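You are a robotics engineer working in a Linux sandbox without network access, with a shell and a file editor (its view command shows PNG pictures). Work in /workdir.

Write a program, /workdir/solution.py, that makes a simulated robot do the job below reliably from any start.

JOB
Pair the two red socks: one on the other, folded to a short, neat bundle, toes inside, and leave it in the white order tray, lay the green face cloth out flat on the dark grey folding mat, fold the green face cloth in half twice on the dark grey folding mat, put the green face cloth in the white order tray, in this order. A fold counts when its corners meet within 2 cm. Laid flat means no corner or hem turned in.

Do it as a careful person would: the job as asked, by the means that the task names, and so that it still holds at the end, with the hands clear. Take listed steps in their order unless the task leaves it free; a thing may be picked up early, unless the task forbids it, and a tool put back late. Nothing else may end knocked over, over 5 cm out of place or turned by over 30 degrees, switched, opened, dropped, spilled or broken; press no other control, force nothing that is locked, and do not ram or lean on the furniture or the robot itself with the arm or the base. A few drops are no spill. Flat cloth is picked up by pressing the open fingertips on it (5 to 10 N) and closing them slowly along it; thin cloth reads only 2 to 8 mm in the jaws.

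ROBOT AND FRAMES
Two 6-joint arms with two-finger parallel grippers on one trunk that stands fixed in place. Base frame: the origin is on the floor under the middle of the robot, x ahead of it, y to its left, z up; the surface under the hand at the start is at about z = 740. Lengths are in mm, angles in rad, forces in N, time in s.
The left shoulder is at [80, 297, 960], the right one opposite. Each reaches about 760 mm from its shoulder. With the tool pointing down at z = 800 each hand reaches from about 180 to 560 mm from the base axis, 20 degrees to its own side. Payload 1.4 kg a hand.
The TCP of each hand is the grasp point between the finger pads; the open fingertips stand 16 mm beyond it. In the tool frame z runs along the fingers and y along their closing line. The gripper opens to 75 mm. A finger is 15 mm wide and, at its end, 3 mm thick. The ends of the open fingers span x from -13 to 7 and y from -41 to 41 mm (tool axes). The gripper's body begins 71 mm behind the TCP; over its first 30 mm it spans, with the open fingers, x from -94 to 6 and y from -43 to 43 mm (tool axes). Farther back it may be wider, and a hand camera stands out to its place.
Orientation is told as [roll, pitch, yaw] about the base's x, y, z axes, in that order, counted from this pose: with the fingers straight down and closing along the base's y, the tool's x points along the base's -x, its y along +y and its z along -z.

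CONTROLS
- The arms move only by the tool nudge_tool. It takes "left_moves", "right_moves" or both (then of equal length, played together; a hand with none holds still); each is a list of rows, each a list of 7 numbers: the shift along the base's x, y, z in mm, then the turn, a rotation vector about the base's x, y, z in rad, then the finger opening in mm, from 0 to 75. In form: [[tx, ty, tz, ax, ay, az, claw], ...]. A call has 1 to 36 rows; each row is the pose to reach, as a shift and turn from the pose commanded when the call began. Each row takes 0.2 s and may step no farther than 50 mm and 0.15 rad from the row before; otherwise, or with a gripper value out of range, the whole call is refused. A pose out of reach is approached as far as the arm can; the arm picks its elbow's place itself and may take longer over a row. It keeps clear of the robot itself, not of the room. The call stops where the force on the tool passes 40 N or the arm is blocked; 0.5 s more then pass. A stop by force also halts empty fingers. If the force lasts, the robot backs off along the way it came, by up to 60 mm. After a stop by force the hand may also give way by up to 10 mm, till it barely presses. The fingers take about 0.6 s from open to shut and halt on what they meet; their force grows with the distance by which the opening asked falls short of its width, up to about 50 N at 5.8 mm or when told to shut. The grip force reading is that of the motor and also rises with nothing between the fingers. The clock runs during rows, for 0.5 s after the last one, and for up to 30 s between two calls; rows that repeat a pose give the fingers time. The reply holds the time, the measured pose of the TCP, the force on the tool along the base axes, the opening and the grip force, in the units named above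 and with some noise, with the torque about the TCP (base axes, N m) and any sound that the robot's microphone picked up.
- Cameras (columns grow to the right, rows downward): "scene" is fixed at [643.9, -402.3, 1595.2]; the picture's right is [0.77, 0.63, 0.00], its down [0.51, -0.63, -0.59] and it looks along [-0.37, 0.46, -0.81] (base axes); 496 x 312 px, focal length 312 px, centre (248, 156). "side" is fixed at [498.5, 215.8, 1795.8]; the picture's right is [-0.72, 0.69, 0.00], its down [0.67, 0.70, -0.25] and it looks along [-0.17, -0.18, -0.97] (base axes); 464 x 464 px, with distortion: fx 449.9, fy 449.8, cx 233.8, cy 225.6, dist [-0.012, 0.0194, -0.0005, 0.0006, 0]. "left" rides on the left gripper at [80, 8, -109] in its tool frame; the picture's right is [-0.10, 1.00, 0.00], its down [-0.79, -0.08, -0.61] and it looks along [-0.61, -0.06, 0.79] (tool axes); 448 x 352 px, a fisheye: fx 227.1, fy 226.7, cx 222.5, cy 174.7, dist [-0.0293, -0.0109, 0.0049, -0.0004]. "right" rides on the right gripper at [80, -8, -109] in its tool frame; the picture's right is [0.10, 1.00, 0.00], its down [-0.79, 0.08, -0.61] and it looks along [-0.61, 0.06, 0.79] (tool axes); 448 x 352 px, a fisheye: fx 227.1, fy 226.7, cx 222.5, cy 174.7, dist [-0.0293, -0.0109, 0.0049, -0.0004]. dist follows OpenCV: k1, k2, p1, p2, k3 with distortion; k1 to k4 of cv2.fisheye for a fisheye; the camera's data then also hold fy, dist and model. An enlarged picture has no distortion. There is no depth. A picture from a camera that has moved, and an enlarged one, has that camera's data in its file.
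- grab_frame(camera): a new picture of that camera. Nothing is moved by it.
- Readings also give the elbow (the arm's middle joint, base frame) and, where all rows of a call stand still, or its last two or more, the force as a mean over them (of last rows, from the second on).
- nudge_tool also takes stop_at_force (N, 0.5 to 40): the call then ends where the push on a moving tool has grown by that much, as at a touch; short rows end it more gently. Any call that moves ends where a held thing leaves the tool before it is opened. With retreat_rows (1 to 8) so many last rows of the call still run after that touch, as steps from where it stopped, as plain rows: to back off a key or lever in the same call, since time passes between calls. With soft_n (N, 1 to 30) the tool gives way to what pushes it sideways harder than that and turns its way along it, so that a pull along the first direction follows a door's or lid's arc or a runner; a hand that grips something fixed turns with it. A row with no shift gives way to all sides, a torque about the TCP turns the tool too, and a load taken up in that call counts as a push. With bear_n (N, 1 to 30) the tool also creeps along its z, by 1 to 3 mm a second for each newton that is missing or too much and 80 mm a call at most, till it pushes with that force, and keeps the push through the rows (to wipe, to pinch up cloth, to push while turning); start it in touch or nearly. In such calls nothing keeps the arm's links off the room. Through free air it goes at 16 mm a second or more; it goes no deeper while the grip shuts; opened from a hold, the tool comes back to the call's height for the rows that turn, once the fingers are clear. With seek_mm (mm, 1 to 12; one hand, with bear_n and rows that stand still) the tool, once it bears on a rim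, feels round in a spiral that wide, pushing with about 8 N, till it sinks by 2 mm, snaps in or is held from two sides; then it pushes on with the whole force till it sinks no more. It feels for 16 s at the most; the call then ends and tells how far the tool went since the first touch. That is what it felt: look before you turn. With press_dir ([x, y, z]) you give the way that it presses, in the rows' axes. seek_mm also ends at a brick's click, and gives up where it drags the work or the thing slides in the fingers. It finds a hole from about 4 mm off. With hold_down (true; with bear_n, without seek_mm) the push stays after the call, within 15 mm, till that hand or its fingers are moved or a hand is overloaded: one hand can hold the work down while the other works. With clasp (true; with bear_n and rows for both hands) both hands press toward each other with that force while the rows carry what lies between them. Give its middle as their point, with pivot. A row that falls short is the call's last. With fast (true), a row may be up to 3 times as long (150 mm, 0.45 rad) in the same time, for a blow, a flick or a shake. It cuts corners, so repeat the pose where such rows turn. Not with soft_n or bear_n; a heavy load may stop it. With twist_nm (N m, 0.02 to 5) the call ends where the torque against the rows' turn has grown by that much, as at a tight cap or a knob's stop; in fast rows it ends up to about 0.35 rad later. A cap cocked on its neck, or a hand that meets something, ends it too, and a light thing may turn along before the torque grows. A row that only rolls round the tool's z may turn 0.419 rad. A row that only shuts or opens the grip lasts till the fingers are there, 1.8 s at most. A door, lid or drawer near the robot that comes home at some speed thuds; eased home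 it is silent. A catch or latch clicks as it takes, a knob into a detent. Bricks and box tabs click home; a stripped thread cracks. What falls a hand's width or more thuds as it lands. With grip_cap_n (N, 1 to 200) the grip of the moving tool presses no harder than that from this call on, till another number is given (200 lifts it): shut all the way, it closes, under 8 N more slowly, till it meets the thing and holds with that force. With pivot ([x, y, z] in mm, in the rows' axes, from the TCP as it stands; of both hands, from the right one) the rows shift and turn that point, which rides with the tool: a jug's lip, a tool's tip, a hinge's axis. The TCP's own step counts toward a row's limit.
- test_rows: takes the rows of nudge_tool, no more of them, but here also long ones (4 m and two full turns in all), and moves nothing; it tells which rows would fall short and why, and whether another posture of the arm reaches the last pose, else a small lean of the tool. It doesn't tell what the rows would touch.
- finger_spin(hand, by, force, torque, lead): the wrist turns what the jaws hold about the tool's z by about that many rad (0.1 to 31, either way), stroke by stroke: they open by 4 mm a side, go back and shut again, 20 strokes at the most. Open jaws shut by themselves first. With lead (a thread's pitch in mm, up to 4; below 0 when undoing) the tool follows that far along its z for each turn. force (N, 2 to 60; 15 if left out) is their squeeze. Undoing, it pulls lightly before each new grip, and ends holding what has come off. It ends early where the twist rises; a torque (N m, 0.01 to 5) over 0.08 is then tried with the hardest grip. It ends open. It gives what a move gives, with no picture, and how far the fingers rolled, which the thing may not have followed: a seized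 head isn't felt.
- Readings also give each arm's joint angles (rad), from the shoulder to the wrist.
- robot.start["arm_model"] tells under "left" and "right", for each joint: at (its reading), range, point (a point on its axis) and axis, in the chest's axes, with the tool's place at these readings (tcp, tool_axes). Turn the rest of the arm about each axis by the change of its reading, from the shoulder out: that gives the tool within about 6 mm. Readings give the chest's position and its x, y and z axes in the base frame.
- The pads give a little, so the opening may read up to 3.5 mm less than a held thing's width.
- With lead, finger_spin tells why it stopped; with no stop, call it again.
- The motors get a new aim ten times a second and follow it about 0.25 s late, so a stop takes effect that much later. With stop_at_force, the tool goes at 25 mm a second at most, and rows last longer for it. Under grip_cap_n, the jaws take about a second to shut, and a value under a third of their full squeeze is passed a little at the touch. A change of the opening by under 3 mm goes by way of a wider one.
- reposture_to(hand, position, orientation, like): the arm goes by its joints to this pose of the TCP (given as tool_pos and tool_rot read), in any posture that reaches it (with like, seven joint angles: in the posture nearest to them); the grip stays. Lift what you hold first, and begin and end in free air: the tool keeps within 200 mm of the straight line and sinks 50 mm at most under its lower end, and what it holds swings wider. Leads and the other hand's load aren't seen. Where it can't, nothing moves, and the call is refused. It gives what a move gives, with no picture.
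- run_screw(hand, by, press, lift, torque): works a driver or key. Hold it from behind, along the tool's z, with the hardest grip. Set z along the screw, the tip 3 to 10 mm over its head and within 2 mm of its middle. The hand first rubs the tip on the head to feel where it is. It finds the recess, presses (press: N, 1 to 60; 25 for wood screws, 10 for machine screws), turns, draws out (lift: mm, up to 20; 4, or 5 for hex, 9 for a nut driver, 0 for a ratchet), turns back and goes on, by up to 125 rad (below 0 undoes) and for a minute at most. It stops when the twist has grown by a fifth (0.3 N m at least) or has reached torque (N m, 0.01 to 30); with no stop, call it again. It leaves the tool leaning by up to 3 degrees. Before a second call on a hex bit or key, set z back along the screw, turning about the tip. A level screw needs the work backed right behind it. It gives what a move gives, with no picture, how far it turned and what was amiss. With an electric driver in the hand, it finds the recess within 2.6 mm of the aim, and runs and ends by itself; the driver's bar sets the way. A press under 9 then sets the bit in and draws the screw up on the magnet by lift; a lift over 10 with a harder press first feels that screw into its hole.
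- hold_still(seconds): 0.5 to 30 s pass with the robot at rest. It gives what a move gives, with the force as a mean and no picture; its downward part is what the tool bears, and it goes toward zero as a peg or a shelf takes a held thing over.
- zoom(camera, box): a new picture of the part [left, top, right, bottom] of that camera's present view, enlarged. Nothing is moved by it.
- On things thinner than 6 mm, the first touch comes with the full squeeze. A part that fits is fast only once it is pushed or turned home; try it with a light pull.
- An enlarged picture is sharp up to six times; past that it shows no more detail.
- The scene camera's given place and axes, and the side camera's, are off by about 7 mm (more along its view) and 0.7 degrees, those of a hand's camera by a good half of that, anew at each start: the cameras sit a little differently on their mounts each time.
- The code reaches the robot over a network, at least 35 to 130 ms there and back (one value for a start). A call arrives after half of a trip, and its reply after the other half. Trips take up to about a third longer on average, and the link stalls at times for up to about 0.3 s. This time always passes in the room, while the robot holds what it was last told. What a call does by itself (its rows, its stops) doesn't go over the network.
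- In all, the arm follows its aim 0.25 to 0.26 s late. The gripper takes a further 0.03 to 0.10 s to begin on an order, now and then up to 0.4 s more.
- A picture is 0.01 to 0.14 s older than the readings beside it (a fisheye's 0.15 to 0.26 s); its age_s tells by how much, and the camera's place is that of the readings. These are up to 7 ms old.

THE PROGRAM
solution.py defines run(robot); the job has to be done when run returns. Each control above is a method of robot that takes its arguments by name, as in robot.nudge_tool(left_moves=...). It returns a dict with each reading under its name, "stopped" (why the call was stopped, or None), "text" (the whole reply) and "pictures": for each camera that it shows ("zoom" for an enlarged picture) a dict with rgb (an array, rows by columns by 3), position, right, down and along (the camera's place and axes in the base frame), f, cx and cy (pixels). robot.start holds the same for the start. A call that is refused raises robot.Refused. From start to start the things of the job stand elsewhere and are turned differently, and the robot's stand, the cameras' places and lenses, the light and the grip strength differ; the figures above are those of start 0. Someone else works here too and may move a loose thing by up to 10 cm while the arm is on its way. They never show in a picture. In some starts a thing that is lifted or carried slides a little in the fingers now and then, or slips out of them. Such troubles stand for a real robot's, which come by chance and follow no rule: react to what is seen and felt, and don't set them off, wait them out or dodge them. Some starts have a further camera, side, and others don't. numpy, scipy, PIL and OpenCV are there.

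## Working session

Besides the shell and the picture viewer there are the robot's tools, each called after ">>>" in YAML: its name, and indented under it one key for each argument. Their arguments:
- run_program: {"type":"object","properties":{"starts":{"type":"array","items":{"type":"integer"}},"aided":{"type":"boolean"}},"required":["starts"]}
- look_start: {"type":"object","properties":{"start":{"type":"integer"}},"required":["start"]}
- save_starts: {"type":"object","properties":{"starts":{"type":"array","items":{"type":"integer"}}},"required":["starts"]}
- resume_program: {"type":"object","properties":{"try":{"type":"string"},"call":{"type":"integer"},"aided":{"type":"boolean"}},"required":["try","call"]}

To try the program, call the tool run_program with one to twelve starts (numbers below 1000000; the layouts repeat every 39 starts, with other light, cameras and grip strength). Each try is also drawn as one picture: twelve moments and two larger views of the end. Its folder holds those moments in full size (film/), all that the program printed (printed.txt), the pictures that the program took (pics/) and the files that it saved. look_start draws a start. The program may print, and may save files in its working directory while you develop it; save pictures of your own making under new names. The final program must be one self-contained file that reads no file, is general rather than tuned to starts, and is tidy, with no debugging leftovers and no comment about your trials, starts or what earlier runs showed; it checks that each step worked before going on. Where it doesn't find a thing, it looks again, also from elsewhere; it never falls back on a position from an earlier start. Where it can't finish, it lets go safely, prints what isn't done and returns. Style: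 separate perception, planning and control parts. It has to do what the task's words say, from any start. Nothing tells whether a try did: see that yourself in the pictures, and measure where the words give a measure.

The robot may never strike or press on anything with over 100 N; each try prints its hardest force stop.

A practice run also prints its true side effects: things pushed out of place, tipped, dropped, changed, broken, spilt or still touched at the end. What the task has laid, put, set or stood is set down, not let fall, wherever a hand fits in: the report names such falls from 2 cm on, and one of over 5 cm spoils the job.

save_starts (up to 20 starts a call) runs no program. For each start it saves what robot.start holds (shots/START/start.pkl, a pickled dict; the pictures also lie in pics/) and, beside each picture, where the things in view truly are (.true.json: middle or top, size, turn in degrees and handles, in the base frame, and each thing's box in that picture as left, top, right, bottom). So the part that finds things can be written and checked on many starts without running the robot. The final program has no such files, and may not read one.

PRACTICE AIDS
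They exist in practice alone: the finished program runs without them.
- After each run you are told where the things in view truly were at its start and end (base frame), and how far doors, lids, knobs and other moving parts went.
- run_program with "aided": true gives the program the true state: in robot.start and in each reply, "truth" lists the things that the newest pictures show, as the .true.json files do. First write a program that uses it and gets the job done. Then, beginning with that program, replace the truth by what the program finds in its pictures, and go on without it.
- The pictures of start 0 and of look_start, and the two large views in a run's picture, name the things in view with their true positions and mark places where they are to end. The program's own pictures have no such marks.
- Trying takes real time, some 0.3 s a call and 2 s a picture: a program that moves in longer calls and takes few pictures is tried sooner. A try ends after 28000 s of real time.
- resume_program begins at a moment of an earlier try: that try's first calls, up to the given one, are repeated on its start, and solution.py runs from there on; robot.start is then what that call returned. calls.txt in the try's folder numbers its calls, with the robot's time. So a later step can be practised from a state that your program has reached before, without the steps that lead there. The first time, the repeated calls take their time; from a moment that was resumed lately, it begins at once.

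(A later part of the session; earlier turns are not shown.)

View /workdir/dev/m1.png

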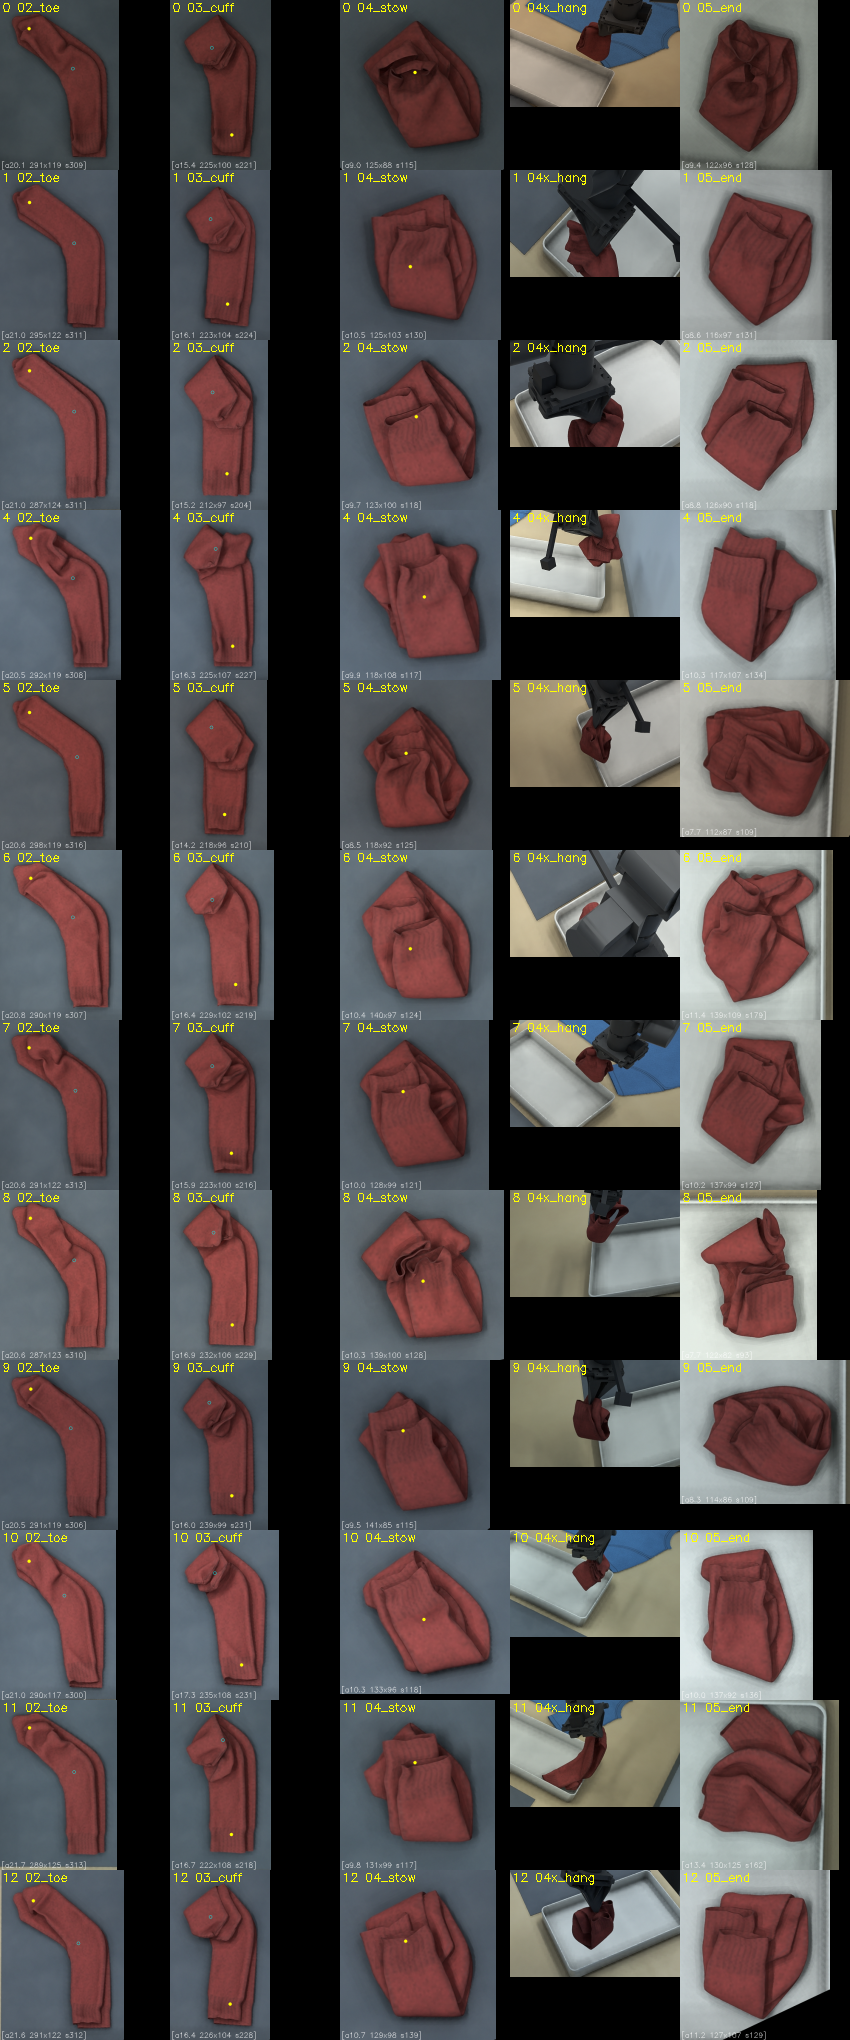

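```bash
cd /workdir; ls; wc -l src/*.py; cat dev/build.sh; cat src/p0_head.py
```

```text
dev
pics
runs
shots
solution.py
src
start0
  269 src/p0_head.py
  215 src/p1_calib.py
   72 src/p2_socks.py
  121 src/p3_cloth.py
  101 src/p3_eyes.py
  324 src/p4_plan.py
  244 src/p5_control.py
  260 src/p6_job.py
 1606 total
#!/bin/bash
cd /workdir; cat src/p*.py > dev/work.py
"""Pairs two socks, lays out and folds a face cloth, and puts both in the order tray.

Lengths are in mm and angles in rad, in the robot's base frame.
"""
from collections import namedtuple
from contextlib import suppress
from itertools import combinations, permutations, product

import cv2
import numpy as np
from scipy import ndimage, sparse
from scipy.optimize import least_squares
from scipy.sparse.csgraph import dijkstra
from scipy.spatial import cKDTree
from scipy.spatial.transform import Rotation

HANDS = ("left", "right")
SIDE = {"left": 1.0, "right": -1.0}
MAT_Z = 742.0                       # height of the work surface
TRAY_HEIGHT = 40.0
TRAY_SIZE = (340.0, 210.0)
CLOTH_SIDE = 278.0
SOCK_LENGTH = 308.0
SOCK_WIDTH = 62.0
TIP = np.array([3.0, 0.0, 16.0])    # middle between the fingertips, in the tool frame
UP = np.array([0.0, 0.0, 1.0])


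class Unfinished(Exception):
    """A step of the job could not be done."""


class Setback(Exception):
    """A manoeuvre went wrong; it can be tried again after a new look."""


# ======================================================================================
# Geometry
# ======================================================================================

Pose = namedtuple("Pose", "p R")


def turn(vector):
    vector = np.asarray(vector, float)
    if vector.ndim == 1:
        return cv2.Rodrigues(vector)[0]
    return Rotation.from_rotvec(vector.reshape(-1, 3)).as_matrix().reshape(vector.shape + (3,))


def turn_vector(matrix):
    return Rotation.from_matrix(matrix).as_rotvec()


def length(v):
    return np.linalg.norm(v, axis=-1)


def dot(a, b):
    return (a * b).sum(-1)


def unit(v):
    return v / (np.linalg.norm(v, axis=-1, keepdims=True) + 1e-9)


def heading(v):
    return np.arctan2(v[..., 1], v[..., 0])


def direction(angle):
    return np.stack([np.cos(angle), np.sin(angle)], -1)


def left_of(v):
    return np.stack([-v[..., 1], v[..., 0]], -1)


def turned(v, angle):
    return np.cos(angle) * v + np.sin(angle) * left_of(v)


def wrap(angle, period=2 * np.pi):
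    return (angle + period / 2) % period - period / 2


def at_height(xy, z):
    xy = np.asarray(xy, float)[..., :2]
    return np.concatenate([xy, np.full(xy.shape[:-1] + (1,), float(z))], -1)


def level(xy):
    return at_height(xy, 0)


def tool_at(tip):
    """The TCP's pose for a pose of the fingertips."""
    return Pose(tip.p - tip.R @ TIP, tip.R)


def tool_axes(yaw, lean=0.0):
    """Tool turned by yaw about the vertical, its fingers leaning that way; the closing line is level."""
    return turn(np.multiply.outer(yaw, UP)) @ turn(np.multiply.outer(lean, [0, -1, 0])) @ np.diag([-1.0, 1.0, -1.0])


class Rect(namedtuple("Rect", "x y yaw long wide")):
    """A rectangle on the table."""

    @property
    def centre(self):
        return np.array([self.x, self.y])

    @property
    def axes(self):
        return np.array([direction(self.yaw), direction(self.yaw + np.pi / 2)])

    @property
    def corners(self):
        signs = np.array([[-1, -1], [1, -1], [1, 1], [-1, 1]])
        return self.centre + (signs * [self.long / 2, self.wide / 2]) @ self.axes

    def margin(self, points):
        """How far inside the rectangle the points lie."""
        local = (np.asarray(points)[..., :2] - self.centre) @ self.axes.T
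        return (np.array([self.long, self.wide]) / 2 - np.abs(local)).min(-1)

    @staticmethod
    def around(points):
        (x, y), (a, b), degrees = cv2.minAreaRect(np.asarray(points, np.float32))
        yaw = np.radians(degrees) + (np.pi / 2 if b > a else 0)
        return Rect(x, y, wrap(yaw, np.pi), max(a, b), min(a, b))


class View:
    """A picture with the camera that took it."""

    def __init__(self, picture):
        self.rgb = picture["rgb"]
        self.position = np.array(picture["position"], float)
        u, _, v = np.linalg.svd([picture["right"], picture["down"], picture["along"]])
        self.axes = u @ v
        self.focal = np.array([picture["f"], picture.get("fy", picture["f"])])
        self.middle = np.array([picture["cx"], picture["cy"]]) - 0.5
        self.dist = picture.get("dist")
        self.fisheye = picture.get("model") == "fisheye"

    def placed(self, position, axes):
        view = View.__new__(View)
        view.__dict__.update(self.__dict__, position=position, axes=axes)
        return view

    def _distort(self, xy):
        if self.dist is None:
            return xy
        r2 = (xy ** 2).sum(-1, keepdims=True)
        if self.fisheye:
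            return xy * (1 + r2 * np.polyval(self.dist[::-1], r2))
        k1, k2, p1, p2, k3 = self.dist
        cross = 2 * xy[..., :1] * xy[..., 1:]
        return xy * (1 + r2 * (k1 + r2 * (k2 + r2 * k3))) + cross * [p1, p2] + (r2 + 2 * xy ** 2) * [p2, p1]

    def pixels(self, points):
        q = (np.asarray(points, float) - self.position) @ self.axes.T
        if self.fisheye:
            xy = unit(q[..., :2]) * np.arctan2(length(q[..., :2]), q[..., 2])[..., None]
        else:
            xy = q[..., :2] / np.maximum(q[..., 2:], 1e-3)
        return self._distort(xy) * self.focal + self.middle

    def rays(self, pixels):
        seen = (np.asarray(pixels, float) - self.middle) / self.focal
        xy = seen
        for _ in range(0 if self.dist is None else 6):
            xy = xy + seen - self._distort(xy)
        if self.fisheye:
            angle = length(xy)[..., None]
            return np.concatenate([unit(xy) * np.sin(angle), np.cos(angle)], -1) @ self.axes
        return unit(np.concatenate([xy, np.ones_like(xy[..., :1])], -1)) @ self.axes

    def on_plane(self, pixels, z):
        rays = self.rays(pixels)
        return (self.position + rays * (z - self.position[2]) / rays[..., 2:])[..., :2]

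    def sample(self, image, points):
        """Values of an image of this view at points in space; NaN outside the picture."""
        uv = self.pixels(points)
        return ndimage.map_coordinates(np.asarray(image, np.float32), [uv[..., 1], uv[..., 0]],
                                       order=1, cval=np.nan)


class Grid:
    """A square-celled map of a part of the table; columns run along x and rows along y."""

    def __init__(self, low, high, cell):
        self.low, self.cell = np.asarray(low, float), cell
        self.xy = np.stack(np.meshgrid(np.arange(low[0], high[0], cell), np.arange(low[1], high[1], cell)), -1)

    def warp(self, view, z):
        uv = view.pixels(at_height(self.xy, z)).astype(np.float32)
        return cv2.remap(view.rgb, uv[..., 0], uv[..., 1], cv2.INTER_LINEAR)

    def place(self, cells):
        return self.low + np.asarray(cells, float) * self.cell

    def cells(self, xy):
        return (np.asarray(xy, float)[..., :2] - self.low) / self.cell

    def outline(self, mask):
        """The outer contour of a mask's largest part, anticlockwise."""
        contours, _ = cv2.findContours(mask.astype(np.uint8), cv2.RETR_EXTERNAL, cv2.CHAIN_APPROX_NONE)
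        contour = max(contours, key=cv2.contourArea)
        return self.place(contour[::1 if cv2.contourArea(contour, True) > 0 else -1, 0])


class Kinematics:
    """An arm: a swing, three pitch joints, a sideways wrist joint and a roll. Poses may be stacked."""

    # Balls that cover the fingers, the gripper and its camera (tool frame), then the wrist and the forearm.
    GRIPPER = np.array([[-6, 0, -20], [-22, 30, -92], [-22, -30, -92], [-74, 32, -92], [-74, -32, -92],
                        [-44, 0, -140], [35, 0, -125], [92, 0, -122]])
    RADII = np.array([24, 28, 28, 30, 30, 32, 14, 16, 36, 38, 40, 40, 40, 40])

    def __init__(self, model, chest):
        used = [i for i, axis in enumerate(model["axis"]) if length(np.array(axis)) > 0.5]
        points = np.array(model["point"])[used] + chest
        R = Rotation.from_matrix(np.array(model["tool_axes"]).T).as_matrix()
        knuckle = points[5] + R[:, 2] * ((points[4] - points[5]) @ R[:, 2])
        self.base = at_height(points[0], points[1, 2])
        self.shoulder = length(points[1] - self.base)
        self.links = length(np.diff([*points[1:4], knuckle], axis=0))
        self.knuckle = R.T @ (knuckle - model["tcp"] - chest)
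        rest = self._bends(np.array([*points[1:4], knuckle]), unit(points[1] - self.base))
        self.limits = (np.array(model["range"]) - np.array(model["at"])[:, None])[used[1:4]] + rest[:, None]
        self.limits[1, 0] = 0.2         # the elbow is never asked to stretch right out
        self.most_roll = model["range"][used[5]][1]

    @staticmethod
    def _bends(joints, out):
        links = np.diff(joints, axis=-2)
        return wrap(np.diff(np.arctan2(-links[..., 2], dot(links, out[..., None, :])), axis=-1, prepend=0))

    def solve(self, tool):
        """The places of shoulder, elbow, wrist and knuckle, the least angle to a pitch limit, and the roll."""
        knuckle, fingers = tool.p + tool.R @ self.knuckle, tool.R[..., 2]
        out = unit((knuckle - self.base) * [1, 1, 0])
        across = np.cross(UP, out)
        link = unit(fingers - dot(fingers, across)[..., None] * across)
        shoulder, wrist = self.base + self.shoulder * out, knuckle - self.links[2] * link
        span, way = length(wrist - shoulder)[..., None], unit(wrist - shoulder)
        along = (span ** 2 + self.links[0] ** 2 - self.links[1] ** 2) / (2 * span)
        elbow = shoulder + along * way + np.sqrt(np.maximum(self.links[0] ** 2 - along ** 2, 0)) * np.cross(way, across)
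        joints = np.stack([shoulder, elbow, wrist, knuckle], -2)
        bends = self._bends(joints, out)
        slack = np.minimum(bends - self.limits[:, 0], self.limits[:, 1] - bends).min(-1)
        back = np.cross(across, link)
        return joints, slack, np.arctan2(-dot(back, tool.R[..., 1]), dot(back, tool.R[..., 0]))

    def jacobian(self, tool):
        joints = self.solve(tool)[0]
        across = unit(np.cross(UP, joints[0] - self.base))
        axes = np.array([UP, across, across, across, unit(np.cross(across, tool.R[:, 2])), tool.R[:, 2]])
        return np.vstack([np.cross(axes, tool.p - np.array([self.base, *joints, joints[3]])).T, axes.T])

    def balls(self, tool):
        joints = self.solve(tool)[0]
        shoulder, elbow, wrist, knuckle = np.moveaxis(joints, -2, 0)
        motor = knuckle + 85 * unit(np.cross(tool.R[..., 2], np.cross(UP, shoulder - self.base)))
        arm = np.stack([motor] + [wrist + share * (elbow - wrist) for share in np.linspace(0, 1, 5)], -2)
        return np.concatenate([tool.p[..., None, :] + self.GRIPPER @ np.swapaxes(tool.R, -1, -2), arm], -2)
```

```bash
cd /workdir; cat src/p1_calib.py src/p2_socks.py
```

```text
# ======================================================================================
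# Perception: colours, the mat, and calibration against it
# ======================================================================================

def colours(rgb, blur=0.7):
    """Redness and yellowness (log ratios, so shade has no say) and brightness."""
    image = cv2.GaussianBlur(rgb.astype(np.float32), (0, 0), blur) + 3
    r, g, b = np.log(image).transpose(2, 0, 1)
    return r - g, (r + g) / 2 - b, image.mean(2)


def red_mask(rgb):
    redness, _, bright = colours(rgb)
    return (redness > 0.33) & (bright > 22)


def green_mask(rgb):
    redness, yellowness, bright = colours(rgb)
    return (redness < -0.31) & (yellowness > 0.45 * redness - 0.05) & (bright > 12)


def parts(mask, least):
    """Connected parts of a mask with at least so many cells, largest first."""
    count, labels, stats, _ = cv2.connectedComponentsWithStats(mask.astype(np.uint8), connectivity=4)
    order = sorted(range(1, count), key=lambda i: -stats[i, cv2.CC_STAT_AREA])
    return [labels == i for i in order if stats[i, cv2.CC_STAT_AREA] >= least]


def opened(mask, size):
    disc = cv2.getStructuringElement(cv2.MORPH_ELLIPSE, (size, size))
    return cv2.morphologyEx(mask.astype(np.uint8), cv2.MORPH_OPEN, disc) > 0


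def grown(mask, size):
    return cv2.dilate(mask.astype(np.uint8), cv2.getStructuringElement(cv2.MORPH_ELLIPSE, (size, size))) > 0


BENCH = Grid((100, -600), (900, 700), 2.0)


def bench_mask(redness, yellowness, bright):
    return (yellowness > 0.07) & (np.abs(redness - 0.04) < 0.15) & (bright > 70)


def find_tray(view, last=None):
    """The tray's rim: a bright line round a white area on the yellow bench.

    Near the place where it was last seen, the tray is also found when a good part of it is hidden.
    """
    redness, yellowness, bright = colours(BENCH.warp(view, MAT_Z + TRAY_HEIGHT - 2), 0.8)
    bench = bench_mask(redness, yellowness, bright)
    if bench.sum() < 2000:
        return None
    light, tint = np.median(bright[bench]), np.median(yellowness[bench])
    pale = (yellowness < tint - 0.1) & (np.abs(redness) < 0.16)
    area = ((pale & (bright > 0.9 * light)).astype(np.float32) - (bench & (yellowness > tint - 0.07)))
    line = np.minimum(cv2.morphologyEx(np.log(bright), cv2.MORPH_TOPHAT, np.ones((9, 9))), 0.3) * (bright > 0.8 * light)
    around, best = Grid((-220, -220), (221, 221), BENCH.cell), (0.5 if last else 0.9, None)
    moved = length(BENCH.xy - last.centre) if last else 0
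    doubt = 0.05 * (1 - np.exp(-(moved / 12) ** 2)) + (moved > 130)
    for yaw in np.arange(-0.6, 0.61, 0.015):
        depth = Rect(0, 0, yaw, *TRAY_SIZE).margin(around.xy)
        inside, outside, rim = depth > 0, (depth < -2) & (depth > -16), np.exp(-((depth - 3) / 3) ** 2)
        score = cv2.filter2D(area, -1, inside / inside.sum() - 0.6 * outside / outside.sum(), borderType=0)
        score += cv2.filter2D(line, -1, 3 * rim / rim.sum(), borderType=0) - doubt
        if score.max() > best[0]:
            best = (score.max(), Rect(*BENCH.xy.reshape(-1, 2)[score.argmax()], yaw, *TRAY_SIZE))
    return best[1]


def find_mat(view):
    """The dark grey rectangle that the bench's yellow top surrounds, roughly."""
    top = BENCH.warp(view, MAT_Z)
    redness, yellowness, bright = colours(top, 1.0)
    bench = bench_mask(redness, yellowness, bright)
    if bench.sum() < 5000:
        return None
    light, tint = np.median(bright[bench]), np.median(yellowness[bench])
    grey = (np.abs(yellowness - tint + 0.36) < 0.15) & (np.abs(redness + 0.12) < 0.2)
    grey &= (bright > 0.33 * light) & (bright < 0.72 * light)
    best, best_score = None, 0.6
    for part in parts(opened(grey | grown(red_mask(top), 5), 9), 12000):
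        rect = Rect.around(BENCH.xy[part])
        rim = grown(part, 13) & ~grown(part, 5)
        score = part.sum() * BENCH.cell ** 2 / (rect.long * rect.wide) * min(1, 2 * bench[rim].mean())
        if score > best_score and rect.long < 520:
            best, best_score = rect, score
    return best


def mat_edges(view, mat, reach=45):
    """Pixels on the mat's edges near where they are expected, as (edge number, pixels)."""
    redness, yellowness, bright = colours(view.rgb)
    image = view.rgb.astype(np.float32)
    warmth = cv2.GaussianBlur(image[..., :2].mean(2) - image[..., 2], (0, 0), 0.6)
    across, found = np.arange(-reach, reach + 0.1, 0.5), []
    for number, (a, b) in enumerate(zip(mat.corners, np.roll(mat.corners, -1, 0))):
        along = np.arange(4, length(b - a) - 3, 4.0)
        points = at_height(a + along[:, None, None] * unit(b - a) - across[:, None] * left_of(unit(b - a)), MAT_Z)
        (red_in, red_out), (yellow_in, yellow_out), (bright_in, bright_out) = (
            (values[:, :-20], values[:, 20:]) for values in
            (view.sample(channel, points) for channel in (redness, yellowness, bright)))
        like_edge = (yellow_out - yellow_in > 0.2) & (np.abs(red_out - 0.04) < 0.2) & (np.abs(red_in + 0.12) < 0.18)
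        like_edge &= (bright_in > 0.38 * bright_out) & (bright_in < 0.8 * bright_out)
        slope = ndimage.gaussian_filter1d(view.sample(warmth, points), 3, axis=1, order=1)[:, 10:-10]
        slope = np.nan_to_num(np.where(like_edge, slope, 0))
        rows = np.nonzero(slope.max(1) > 1)[0]
        if len(rows) < 15:
            continue
        columns = slope[rows].argmax(1) + 10
        straight = on_one_line(along[rows], across[columns], 1.2)
        if straight.sum() >= 15:
            found.append((number, view.pixels(points[rows, columns][straight])))
    return found


def on_one_line(x, y, tolerance):
    """The largest set of points on one gently sloping line."""
    best = np.zeros(len(x), bool)
    for slope in np.arange(-0.2, 0.2, 0.004):
        rest = y - slope * x
        near = np.abs(rest[:, None] - rest) < tolerance
        best = max(best, near[near.sum(1).argmax()], key=np.sum)
    return best


def finger_end(sign, gap):
    return np.array([5.3, sign * (gap / 2 + 2.3), 16.0])


def find_fingertips(view, tool, gap):
    """Where the dark fingertips show in their hand's picture, as (side, pixel)."""
    bright, found = cv2.GaussianBlur(view.rgb.max(2).astype(np.float32), (0, 0), 0.5), []
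    for sign in (-1, 1):
        x, y = np.round(view.pixels(tool.p + tool.R @ finger_end(sign, gap))).astype(int) - [24, 22]
        window = bright[y:y + 62, x:x + 48]
        dark, behind = np.percentile(window, 6), np.median(window[:10])
        if behind < 1.8 * dark:
            continue
        finger = cv2.resize(window, None, fx=4, fy=4) < (dark + min(behind, 2.8 * dark)) / 2
        rows, columns = np.nonzero(parts(finger, 1)[0])
        end = rows < rows.min() + 8
        if rows.min() > 0 and np.ptp(columns[end]) < 32:
            found.append((sign, (np.array([columns[end].mean(), rows.min()]) + 0.5) / 4 - 0.5 + [x, y]))
    return found


Shot = namedtuple("Shot", "camera view edges tool jacobian tips gap")


class Calibration:
    """How far the cameras and the hands truly are from where they are said to be.

    A fixed camera has a shift and a turn. A hand has an offset for each joint, a shift and
    a turn of the whole arm, and a shift and a turn of its camera on the gripper.
    """

    FIXED_SPREAD = np.repeat([6.0, 0.009], 3)
    HAND_SPREAD = np.r_[np.repeat([0.015, 0.035], 3), np.repeat([6.0, 0.01, 4.0, 0.005], 3)]

    def __init__(self, cameras, mat):
        self.mat = mat
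        self.spread = {name: self.HAND_SPREAD if name in HANDS else self.FIXED_SPREAD for name in cameras}
        self.error = {name: 0 * spread for name, spread in self.spread.items()}

    def tool_error(self, hand, jacobian):
        error = self.error[hand]
        change = jacobian @ error[:6] + error[6:12]
        return change[:3], turn(change[3:])

    def true_tool(self, hand, read, jacobian):
        shift, twist = self.tool_error(hand, jacobian)
        return Pose(read.p + shift, twist @ read.R)

    def true_view(self, camera, view, tool=None, jacobian=None):
        error = self.error[camera]
        if camera not in HANDS:
            return view.placed(view.position + error[:3], view.axes @ turn(error[3:]))
        true = self.true_tool(camera, tool, jacobian)
        mount = tool.R.T @ (view.position - tool.p) + error[12:15]
        return view.placed(true.p + true.R @ mount, view.axes @ tool.R @ turn(error[15:]) @ true.R.T)

    def _misses(self, shot):
        view = self.true_view(shot.camera, shot.view, shot.tool, shot.jacobian)
        corners, misses = self.mat.corners, []
        for number, pixels in shot.edges:
            normal = left_of(unit(corners[(number + 1) % 4] - corners[number]))
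            off = (view.on_plane(pixels, MAT_Z) - corners[number]) @ normal
            misses.append(off / np.sqrt(len(off) * (1.5 if shot.camera in HANDS else 0.2)))
        for sign, pixel in shot.tips:
            true = self.true_tool(shot.camera, shot.tool, shot.jacobian)
            misses.append((view.pixels(true.p + true.R @ finger_end(sign, shot.gap)) - pixel) / 2)
        return misses

    def fit(self, shots):
        """Fits all errors and the mat to the mat's edges and the fingertips in the shots."""
        names, mat = list(self.spread), np.array(self.mat)
        splits = np.cumsum([len(self.spread[name]) for name in names])

        def misses(x):
            *errors, change = np.split(x, splits)
            self.error = {name: error * self.spread[name] for name, error in zip(names, errors)}
            self.mat = Rect(*(mat + change * [50, 50, 0.2, 50, 50]))
            return np.concatenate([x] + [miss for shot in shots for miss in self._misses(shot)])

        def outliers_lightly(squares):
            soft = 1 + squares / 0.5
            rho = np.array([0.5 * np.log(soft), 1 / soft, -2 / soft ** 2])
            rho[:, :splits[-1] + 5] = [squares[:splits[-1] + 5], np.ones(splits[-1] + 5), np.zeros(splits[-1] + 5)]
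            return rho

        rough = least_squares(misses, np.zeros(splits[-1] + 5), loss="soft_l1", max_nfev=8)
        misses(least_squares(misses, rough.x, loss=outliers_lightly, max_nfev=8).x)


# ======================================================================================
# Perception: socks
# ======================================================================================

class Sock(namedtuple("Sock", "toe heel cuff width points")):
    """A sock lying flat: its middle line from the toe by the heel to the cuff, and the points it covers."""

    @property
    def foot(self):
        return length(self.heel - self.toe)

    @property
    def size(self):
        return self.foot + length(self.cuff - self.heel)

    @property
    def bulge(self):
        """The way in which the heel stands out."""
        aside = left_of(unit(self.cuff - self.toe))
        return aside * np.sign(aside @ (self.heel - self.toe))

    def at(self, s):
        """The point so far from the toe, and the way to the cuff there."""
        way = unit(self.heel - self.toe) if s < self.foot else unit(self.cuff - self.heel)
        return self.heel + (s - self.foot) * way, way


def read_sock(sight, cuffward=None):
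    """Fits a bent middle line to a strip. Its cuff is the end that lies cuffward or, that unknown, the blunter one."""
    points, cell = sight.grid.xy[::2, ::2][sight.mask[::2, ::2]], 2 * sight.grid.cell
    pairs = cKDTree(points).query_pairs(2.3 * cell, output_type="ndarray")
    graph = sparse.coo_matrix((length(points[pairs[:, 0]] - points[pairs[:, 1]]), pairs.T), (len(points),) * 2)
    far = dijkstra(graph, False, 0)
    for _ in range(2):
        near, far = far, dijkstra(graph, False, np.where(np.isfinite(far), far, 0).argmax())
    share = near / (near + far)
    ends = []
    for half in (share, 1 - share):
        outer, inner = (points[(half > low) & (half < low + 0.12)].mean(0) for low in (0.14, 0.28))
        way, limb = unit(outer - inner), points[half < 0.42]
        for _ in range(3):
            along, across = (limb - outer) @ way, (limb - outer) @ left_of(way)
            stations = along.max() - np.linspace(0.12, 0.34, 12) * far[np.isfinite(far)].max()
            slices = [across[np.abs(along - s) < 3] for s in stations]
            known = [(s, (c.min() + c.max()) / 2, np.ptp(c)) for s, c in zip(stations, slices) if len(c)]
            s, middle, width = np.transpose(known)
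            slope, offset = np.polyfit(s, middle, 1)
            outer, way = outer + offset * left_of(way), unit(way + slope * left_of(way))
        along = (limb - outer) @ way
        reach = np.percentile(along, 99.5)
        ends.append(((along > reach - 14).sum() if cuffward is None else way @ cuffward, outer + reach * way, way, np.median(width) + cell))
    (_, toe, toe_way, width), (_, cuff, cuff_way, _) = sorted(ends, key=lambda end: end[0])
    heel = points[np.abs(share - 0.5) < 0.03].mean(0)
    if abs(toe_way @ left_of(cuff_way)) > 0.3:
        crossing = toe + toe_way * np.linalg.solve(np.c_[toe_way, -cuff_way], cuff - toe)[0]
        heel = crossing if length(crossing - heel) < 45 else heel
    return Sock(toe, heel, cuff, width, points)


def is_flat_sock(sight, sock):
    return abs(sock.size / SOCK_LENGTH - 1) < 0.1 and 0.7 < sight.area / (SOCK_LENGTH * SOCK_WIDTH) < 1.15


def is_pair(sight, sock):
    """Whether one sock lies on the other all along, the toes perhaps folded in."""
    return 130 < sock.size < 1.12 * SOCK_LENGTH and sight.area < SOCK_WIDTH * (sock.size + 70)


def is_bundle(sight):
    return Rect.around(sight.outline).long < 150
```

```bash
cd /workdir; cat src/p3_cloth.py src/p3_eyes.py
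```

```text
# ======================================================================================
# Perception: the face cloth
# ======================================================================================

Corner = namedtuple("Corner", "p inward angle score")


def evenly(outline, step=1.0):
    """A closed outline, smoothed a little and sampled at equal steps."""
    points = ndimage.gaussian_filter1d(outline, 1.2, axis=0, mode="wrap")
    points = np.vstack([points, points[:1]])
    along = np.r_[0, np.cumsum(length(np.diff(points, axis=0)))]
    return np.stack([np.interp(np.arange(0, along[-1], step), along, values) for values in points.T], -1)


def find_corners(outline):
    """The outline's outward bends, each scored by how much it looks like a corner of the cloth."""
    def bend(reach):
        return wrap(heading(np.roll(outline, -reach, 0) - outline) - heading(outline - np.roll(outline, reach, 0)))

    sharp = bend(8) + bend(18)
    corners = []
    for peak in np.nonzero((sharp == ndimage.maximum_filter1d(sharp, 25, mode="wrap")) & (sharp > 0.9))[0]:
        lines, runs = [], []
        for sign in (-1, 1):
            side = outline[(peak + sign * np.arange(4, 150)) % len(outline)]
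            way = np.linalg.svd(side[:24] - side[:24].mean(0))[2][0]
            way = way * np.sign(way @ (side[23] - side[0]))
            astray = np.abs((side - side[:24].mean(0)) @ left_of(way)) > 1.5 + 0.08 * np.arange(len(side))
            lines.append((side[:24].mean(0), way))
            runs.append(astray.argmax() if astray.any() else len(side))
        (a, way_a), (b, way_b) = lines
        angle = np.arccos(np.clip(way_a @ way_b, -1, 1))
        point, blunt = outline[peak], 10.0
        if 0.3 < angle < 2.6:
            crossing = a + way_a * np.linalg.solve(np.c_[way_a, -way_b], b - a)[0]
            blunt = length(crossing - point)
            point = crossing if blunt < 6 else point
        score = np.exp(-((angle - np.pi / 2) / 0.4) ** 2 - (max(blunt - 2.5, 0) / 3) ** 2)
        corners.append(Corner(point, unit(way_a + way_b), angle, score * np.prod(1 - np.exp(-np.array(runs) / 35))))
    return corners


class Sight:
    """One thing as a picture shows it, mapped onto the plane that it lies in."""

    def __init__(self, grid, top, mask, z, colour):
        self.grid, self.top, self.mask, self.z, self.colour = grid, top, ndimage.binary_fill_holes(mask), z, colour
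        self.alike = (self.mask | colour(top)).astype(np.float32)
        self.outline = evenly(grid.outline(self.mask))
        self.points = grid.xy[self.mask]
        self.centre = self.points.mean(0)
        self.area = len(self.points) * grid.cell ** 2

    def covers(self, xy):
        """Whether the thing, or another of its colour, covers the points."""
        columns, rows = np.moveaxis(self.grid.cells(xy), -1, 0)
        return ndimage.map_coordinates(self.alike, [rows, columns], order=1)

    def rim(self, way):
        """The point of the outline that lies the given way from the centre."""
        return self.outline[(unit(self.outline - self.centre) @ way).argmax()]

    def shade(self):
        """Brightness against its surroundings within the thing, as a log ratio; creases show dark."""
        inside = cv2.erode(self.mask.astype(np.uint8), np.ones((7, 7))).astype(np.float32)
        light = np.log(colours(self.top, 1.0)[2])
        around = cv2.GaussianBlur(light * inside, (0, 0), 14) / (cv2.GaussianBlur(inside, (0, 0), 14) + 1e-6)
        return (light - around) * inside


def four_corners(outline):
    """The four-sided figure that the outline's straight sides make, anticlockwise from the near right."""
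    corners = Rect.around(outline).corners
    corners = np.roll(corners, -np.argmin(unit(corners - np.roll(corners, -1, 0))[:, 0]), 0)
    for _ in range(2):
        ends = []
        for a, b in zip(corners, np.roll(corners, -1, 0)):
            way = unit(b - a)
            along, aside = (outline - a) @ way, (outline - a) @ left_of(way)
            side = (np.abs(aside) < 25) & (along > 15) & (along < length(b - a) - 15)
            if side.sum() < 10:
                return corners
            slope, offset = np.polyfit(along[side], aside[side], 1)
            ends.append((a + offset * left_of(way), way + slope * left_of(way)))
        corners = np.array([p + u * np.linalg.solve(np.c_[u, -v], q - p)[0]
                            for (p, u), (q, v) in zip(ends, ends[-1:] + ends[:-1])])
    return corners


def is_folded(sight, corners, folds):
    """Whether the cloth lies smooth, in the shape that it has after so many true folds."""
    sides = length(corners - np.roll(corners, -1, 0))
    cut_off = cKDTree(sight.outline).query(corners)[0].max()
    if folds == 0:
        return sides.min() > 265 and np.ptp(sides) < 13 and cut_off < 10 and (sight.shade() < -0.08).sum() < 900
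    deep, wide = sides[::2], sides[1::2]
    if folds == 1:
        return 125 < deep.min() and deep.max() < 156 and 262 < wide.min() and wide.max() < 302 and cut_off < 25
    return 120 < sides.min() and sides.max() < 166 and cut_off < 30


def drift(view, sight, point, reach=20):
    """How far from the sight a hand's picture shows the thing around a point, and the share that still differs."""
    grid = Grid(point[:2] - 90, point[:2] + 90, 1.5)
    top = grid.warp(view, sight.z)
    seen = sight.colour(top)
    known = (length(grid.xy - point[:2]) < 85) & (view.pixels(at_height(grid.xy, sight.z))[..., 1] < 150)
    known &= top.max(2) > 0
    xy, seen = grid.xy[known], seen[known]

    def differs(shift):
        return np.abs(sight.covers(xy - shift) - seen).mean()

    best = np.zeros(2)
    for step in (reach / 3, reach / 9, reach / 27):
        best = min((best + step * np.array(s) for s in product(range(-2, 3), repeat=2)),
                   key=lambda shift: differs(shift) + 4e-5 * shift @ shift)
    return best, differs(best)


# ======================================================================================
# Perception: looking for things
# ======================================================================================

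LOOKOUTS = (("left", (470, 330, 1080)), ("right", (470, -270, 1080)), ("left", (470, 60, 1080)))


def box_points(low, high, height=0.0):
    return np.array(list(product((low[0], high[0]), (low[1], high[1]), (MAT_Z, MAT_Z + height))))


class Eyes:
    """Finds things on the bench: with the fixed cameras and, failing that, with a raised hand's camera."""

    def __init__(self, body):
        self.body = body
        self.doubted = False

    def _views(self):
        for camera in self.body.fixed:
            yield camera, self.body.picture(camera)
        for hand, place in LOOKOUTS:
            with suppress(Setback):
                self.body.move({hand: [Way(place, tool_axes(0.0, 0.6))]}, rest=4)
            view = self.body.picture(hand)
            self.body.park([hand])
            yield hand, view

    def calibrate(self):
        """Finds the mat and measures the cameras' and the hands' errors against it."""
        body, shots = self.body, []
        mat = next(filter(None, (find_mat(view) for _, view in self._views())), None)
        if mat is None:
            raise Unfinished("the folding mat was not found")
        for camera in body.fixed:
            view = body.raw_close_up(camera, box_points(mat.corners.min(0) - 30, mat.corners.max(0) + 30))
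            shots.append(Shot(camera, view, mat_edges(view, mat), None, None, [], 0))
        for ahead, aside, z, yaw, lean in ((-70, 150, 930, -0.3, 0.2), (-70, 160, 825, -0.8, 0.0),
                                           (-40, 130, 825, 0.5, 0.1), (90, 140, 830, -0.3, 0.5)):
            ways = {}
            for hand, arm in body.arms.items():
                reach = mat.centre + [ahead, aside * SIDE[hand]] - arm.chain.base[:2]
                place = arm.chain.base[:2] + unit(reach) * min(length(reach), 460 + 200 * lean)
                ways[hand] = [Way(at_height(place, z), tool_axes(yaw * SIDE[hand], lean))]
            with suppress(Setback):
                body.move(ways, rest=4)
            for hand, arm in body.arms.items():
                view = body.raw_picture(hand)
                shots.append(Shot(hand, view, mat_edges(view, mat), arm.read, arm.jacobian,
                                  find_fingertips(view, arm.read, arm.opening), arm.opening))
        calibration = Calibration(body.plain, mat)
        calibration.fit(shots)
        body.use(calibration)
        body.park()
        return shots

    def tray(self):
        """Finds the tray; the hands are empty."""
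        for _, view in self._views():
            tray = find_tray(view, self.body.space.tray)
            if tray:
                self.body.space.tray = tray
                return tray
        raise Unfinished("the order tray was not found")

    def tray_shift(self):
        """How far the tray has been moved since it was last seen; the hands may be at work."""
        last = self.body.space.tray
        tray = find_tray(self.body.picture(self.body.fixed[0]), last)
        if tray is None or length(tray.centre - last.centre) < 12:
            return np.zeros(3)
        self.body.space.tray = tray
        return level(tray.centre - last.centre)

    def find(self, colour, name, z):
        """The Sights of the things of a colour, largest first, mapped at the height z."""
        coarse = Grid(BENCH.low, BENCH.xy[-1, -1], 3.0)
        for camera, view in self._views():
            found = parts(colour(coarse.warp(view, z)), 400)
            if found:
                points = coarse.xy[np.any(found, 0)]
                low, high = points.min(0) - 25, points.max(0) + 25
                if camera not in HANDS:
                    view = self.body.close_up(camera, box_points(low, high, 15))
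                grid = Grid(low, high, 1.0)
                top = grid.warp(view, z)
                found = parts(opened(colour(top), 3), 3000)
                if found:
                    return [Sight(grid, top, mask, z, colour) for mask in found]
        raise Unfinished(f"{name} could not be found")

    def recheck(self, sight, grips):
        """The grips, corrected by what each hovering hand sees. A thing that has been moved is looked for anew."""
        drifts = {hand: drift(self.body.picture(hand), sight, grip.p) for hand, grip in grips.items()}
        self.doubted = not self.doubted and max(differs for _, differs in drifts.values()) > 0.07
        if self.doubted:
            raise Setback("the fabric is not where it was")
        return {hand: grips[hand]._replace(p=grips[hand].p + level(shift) * (differs < 0.07))
                for hand, (shift, differs) in drifts.items()}
```

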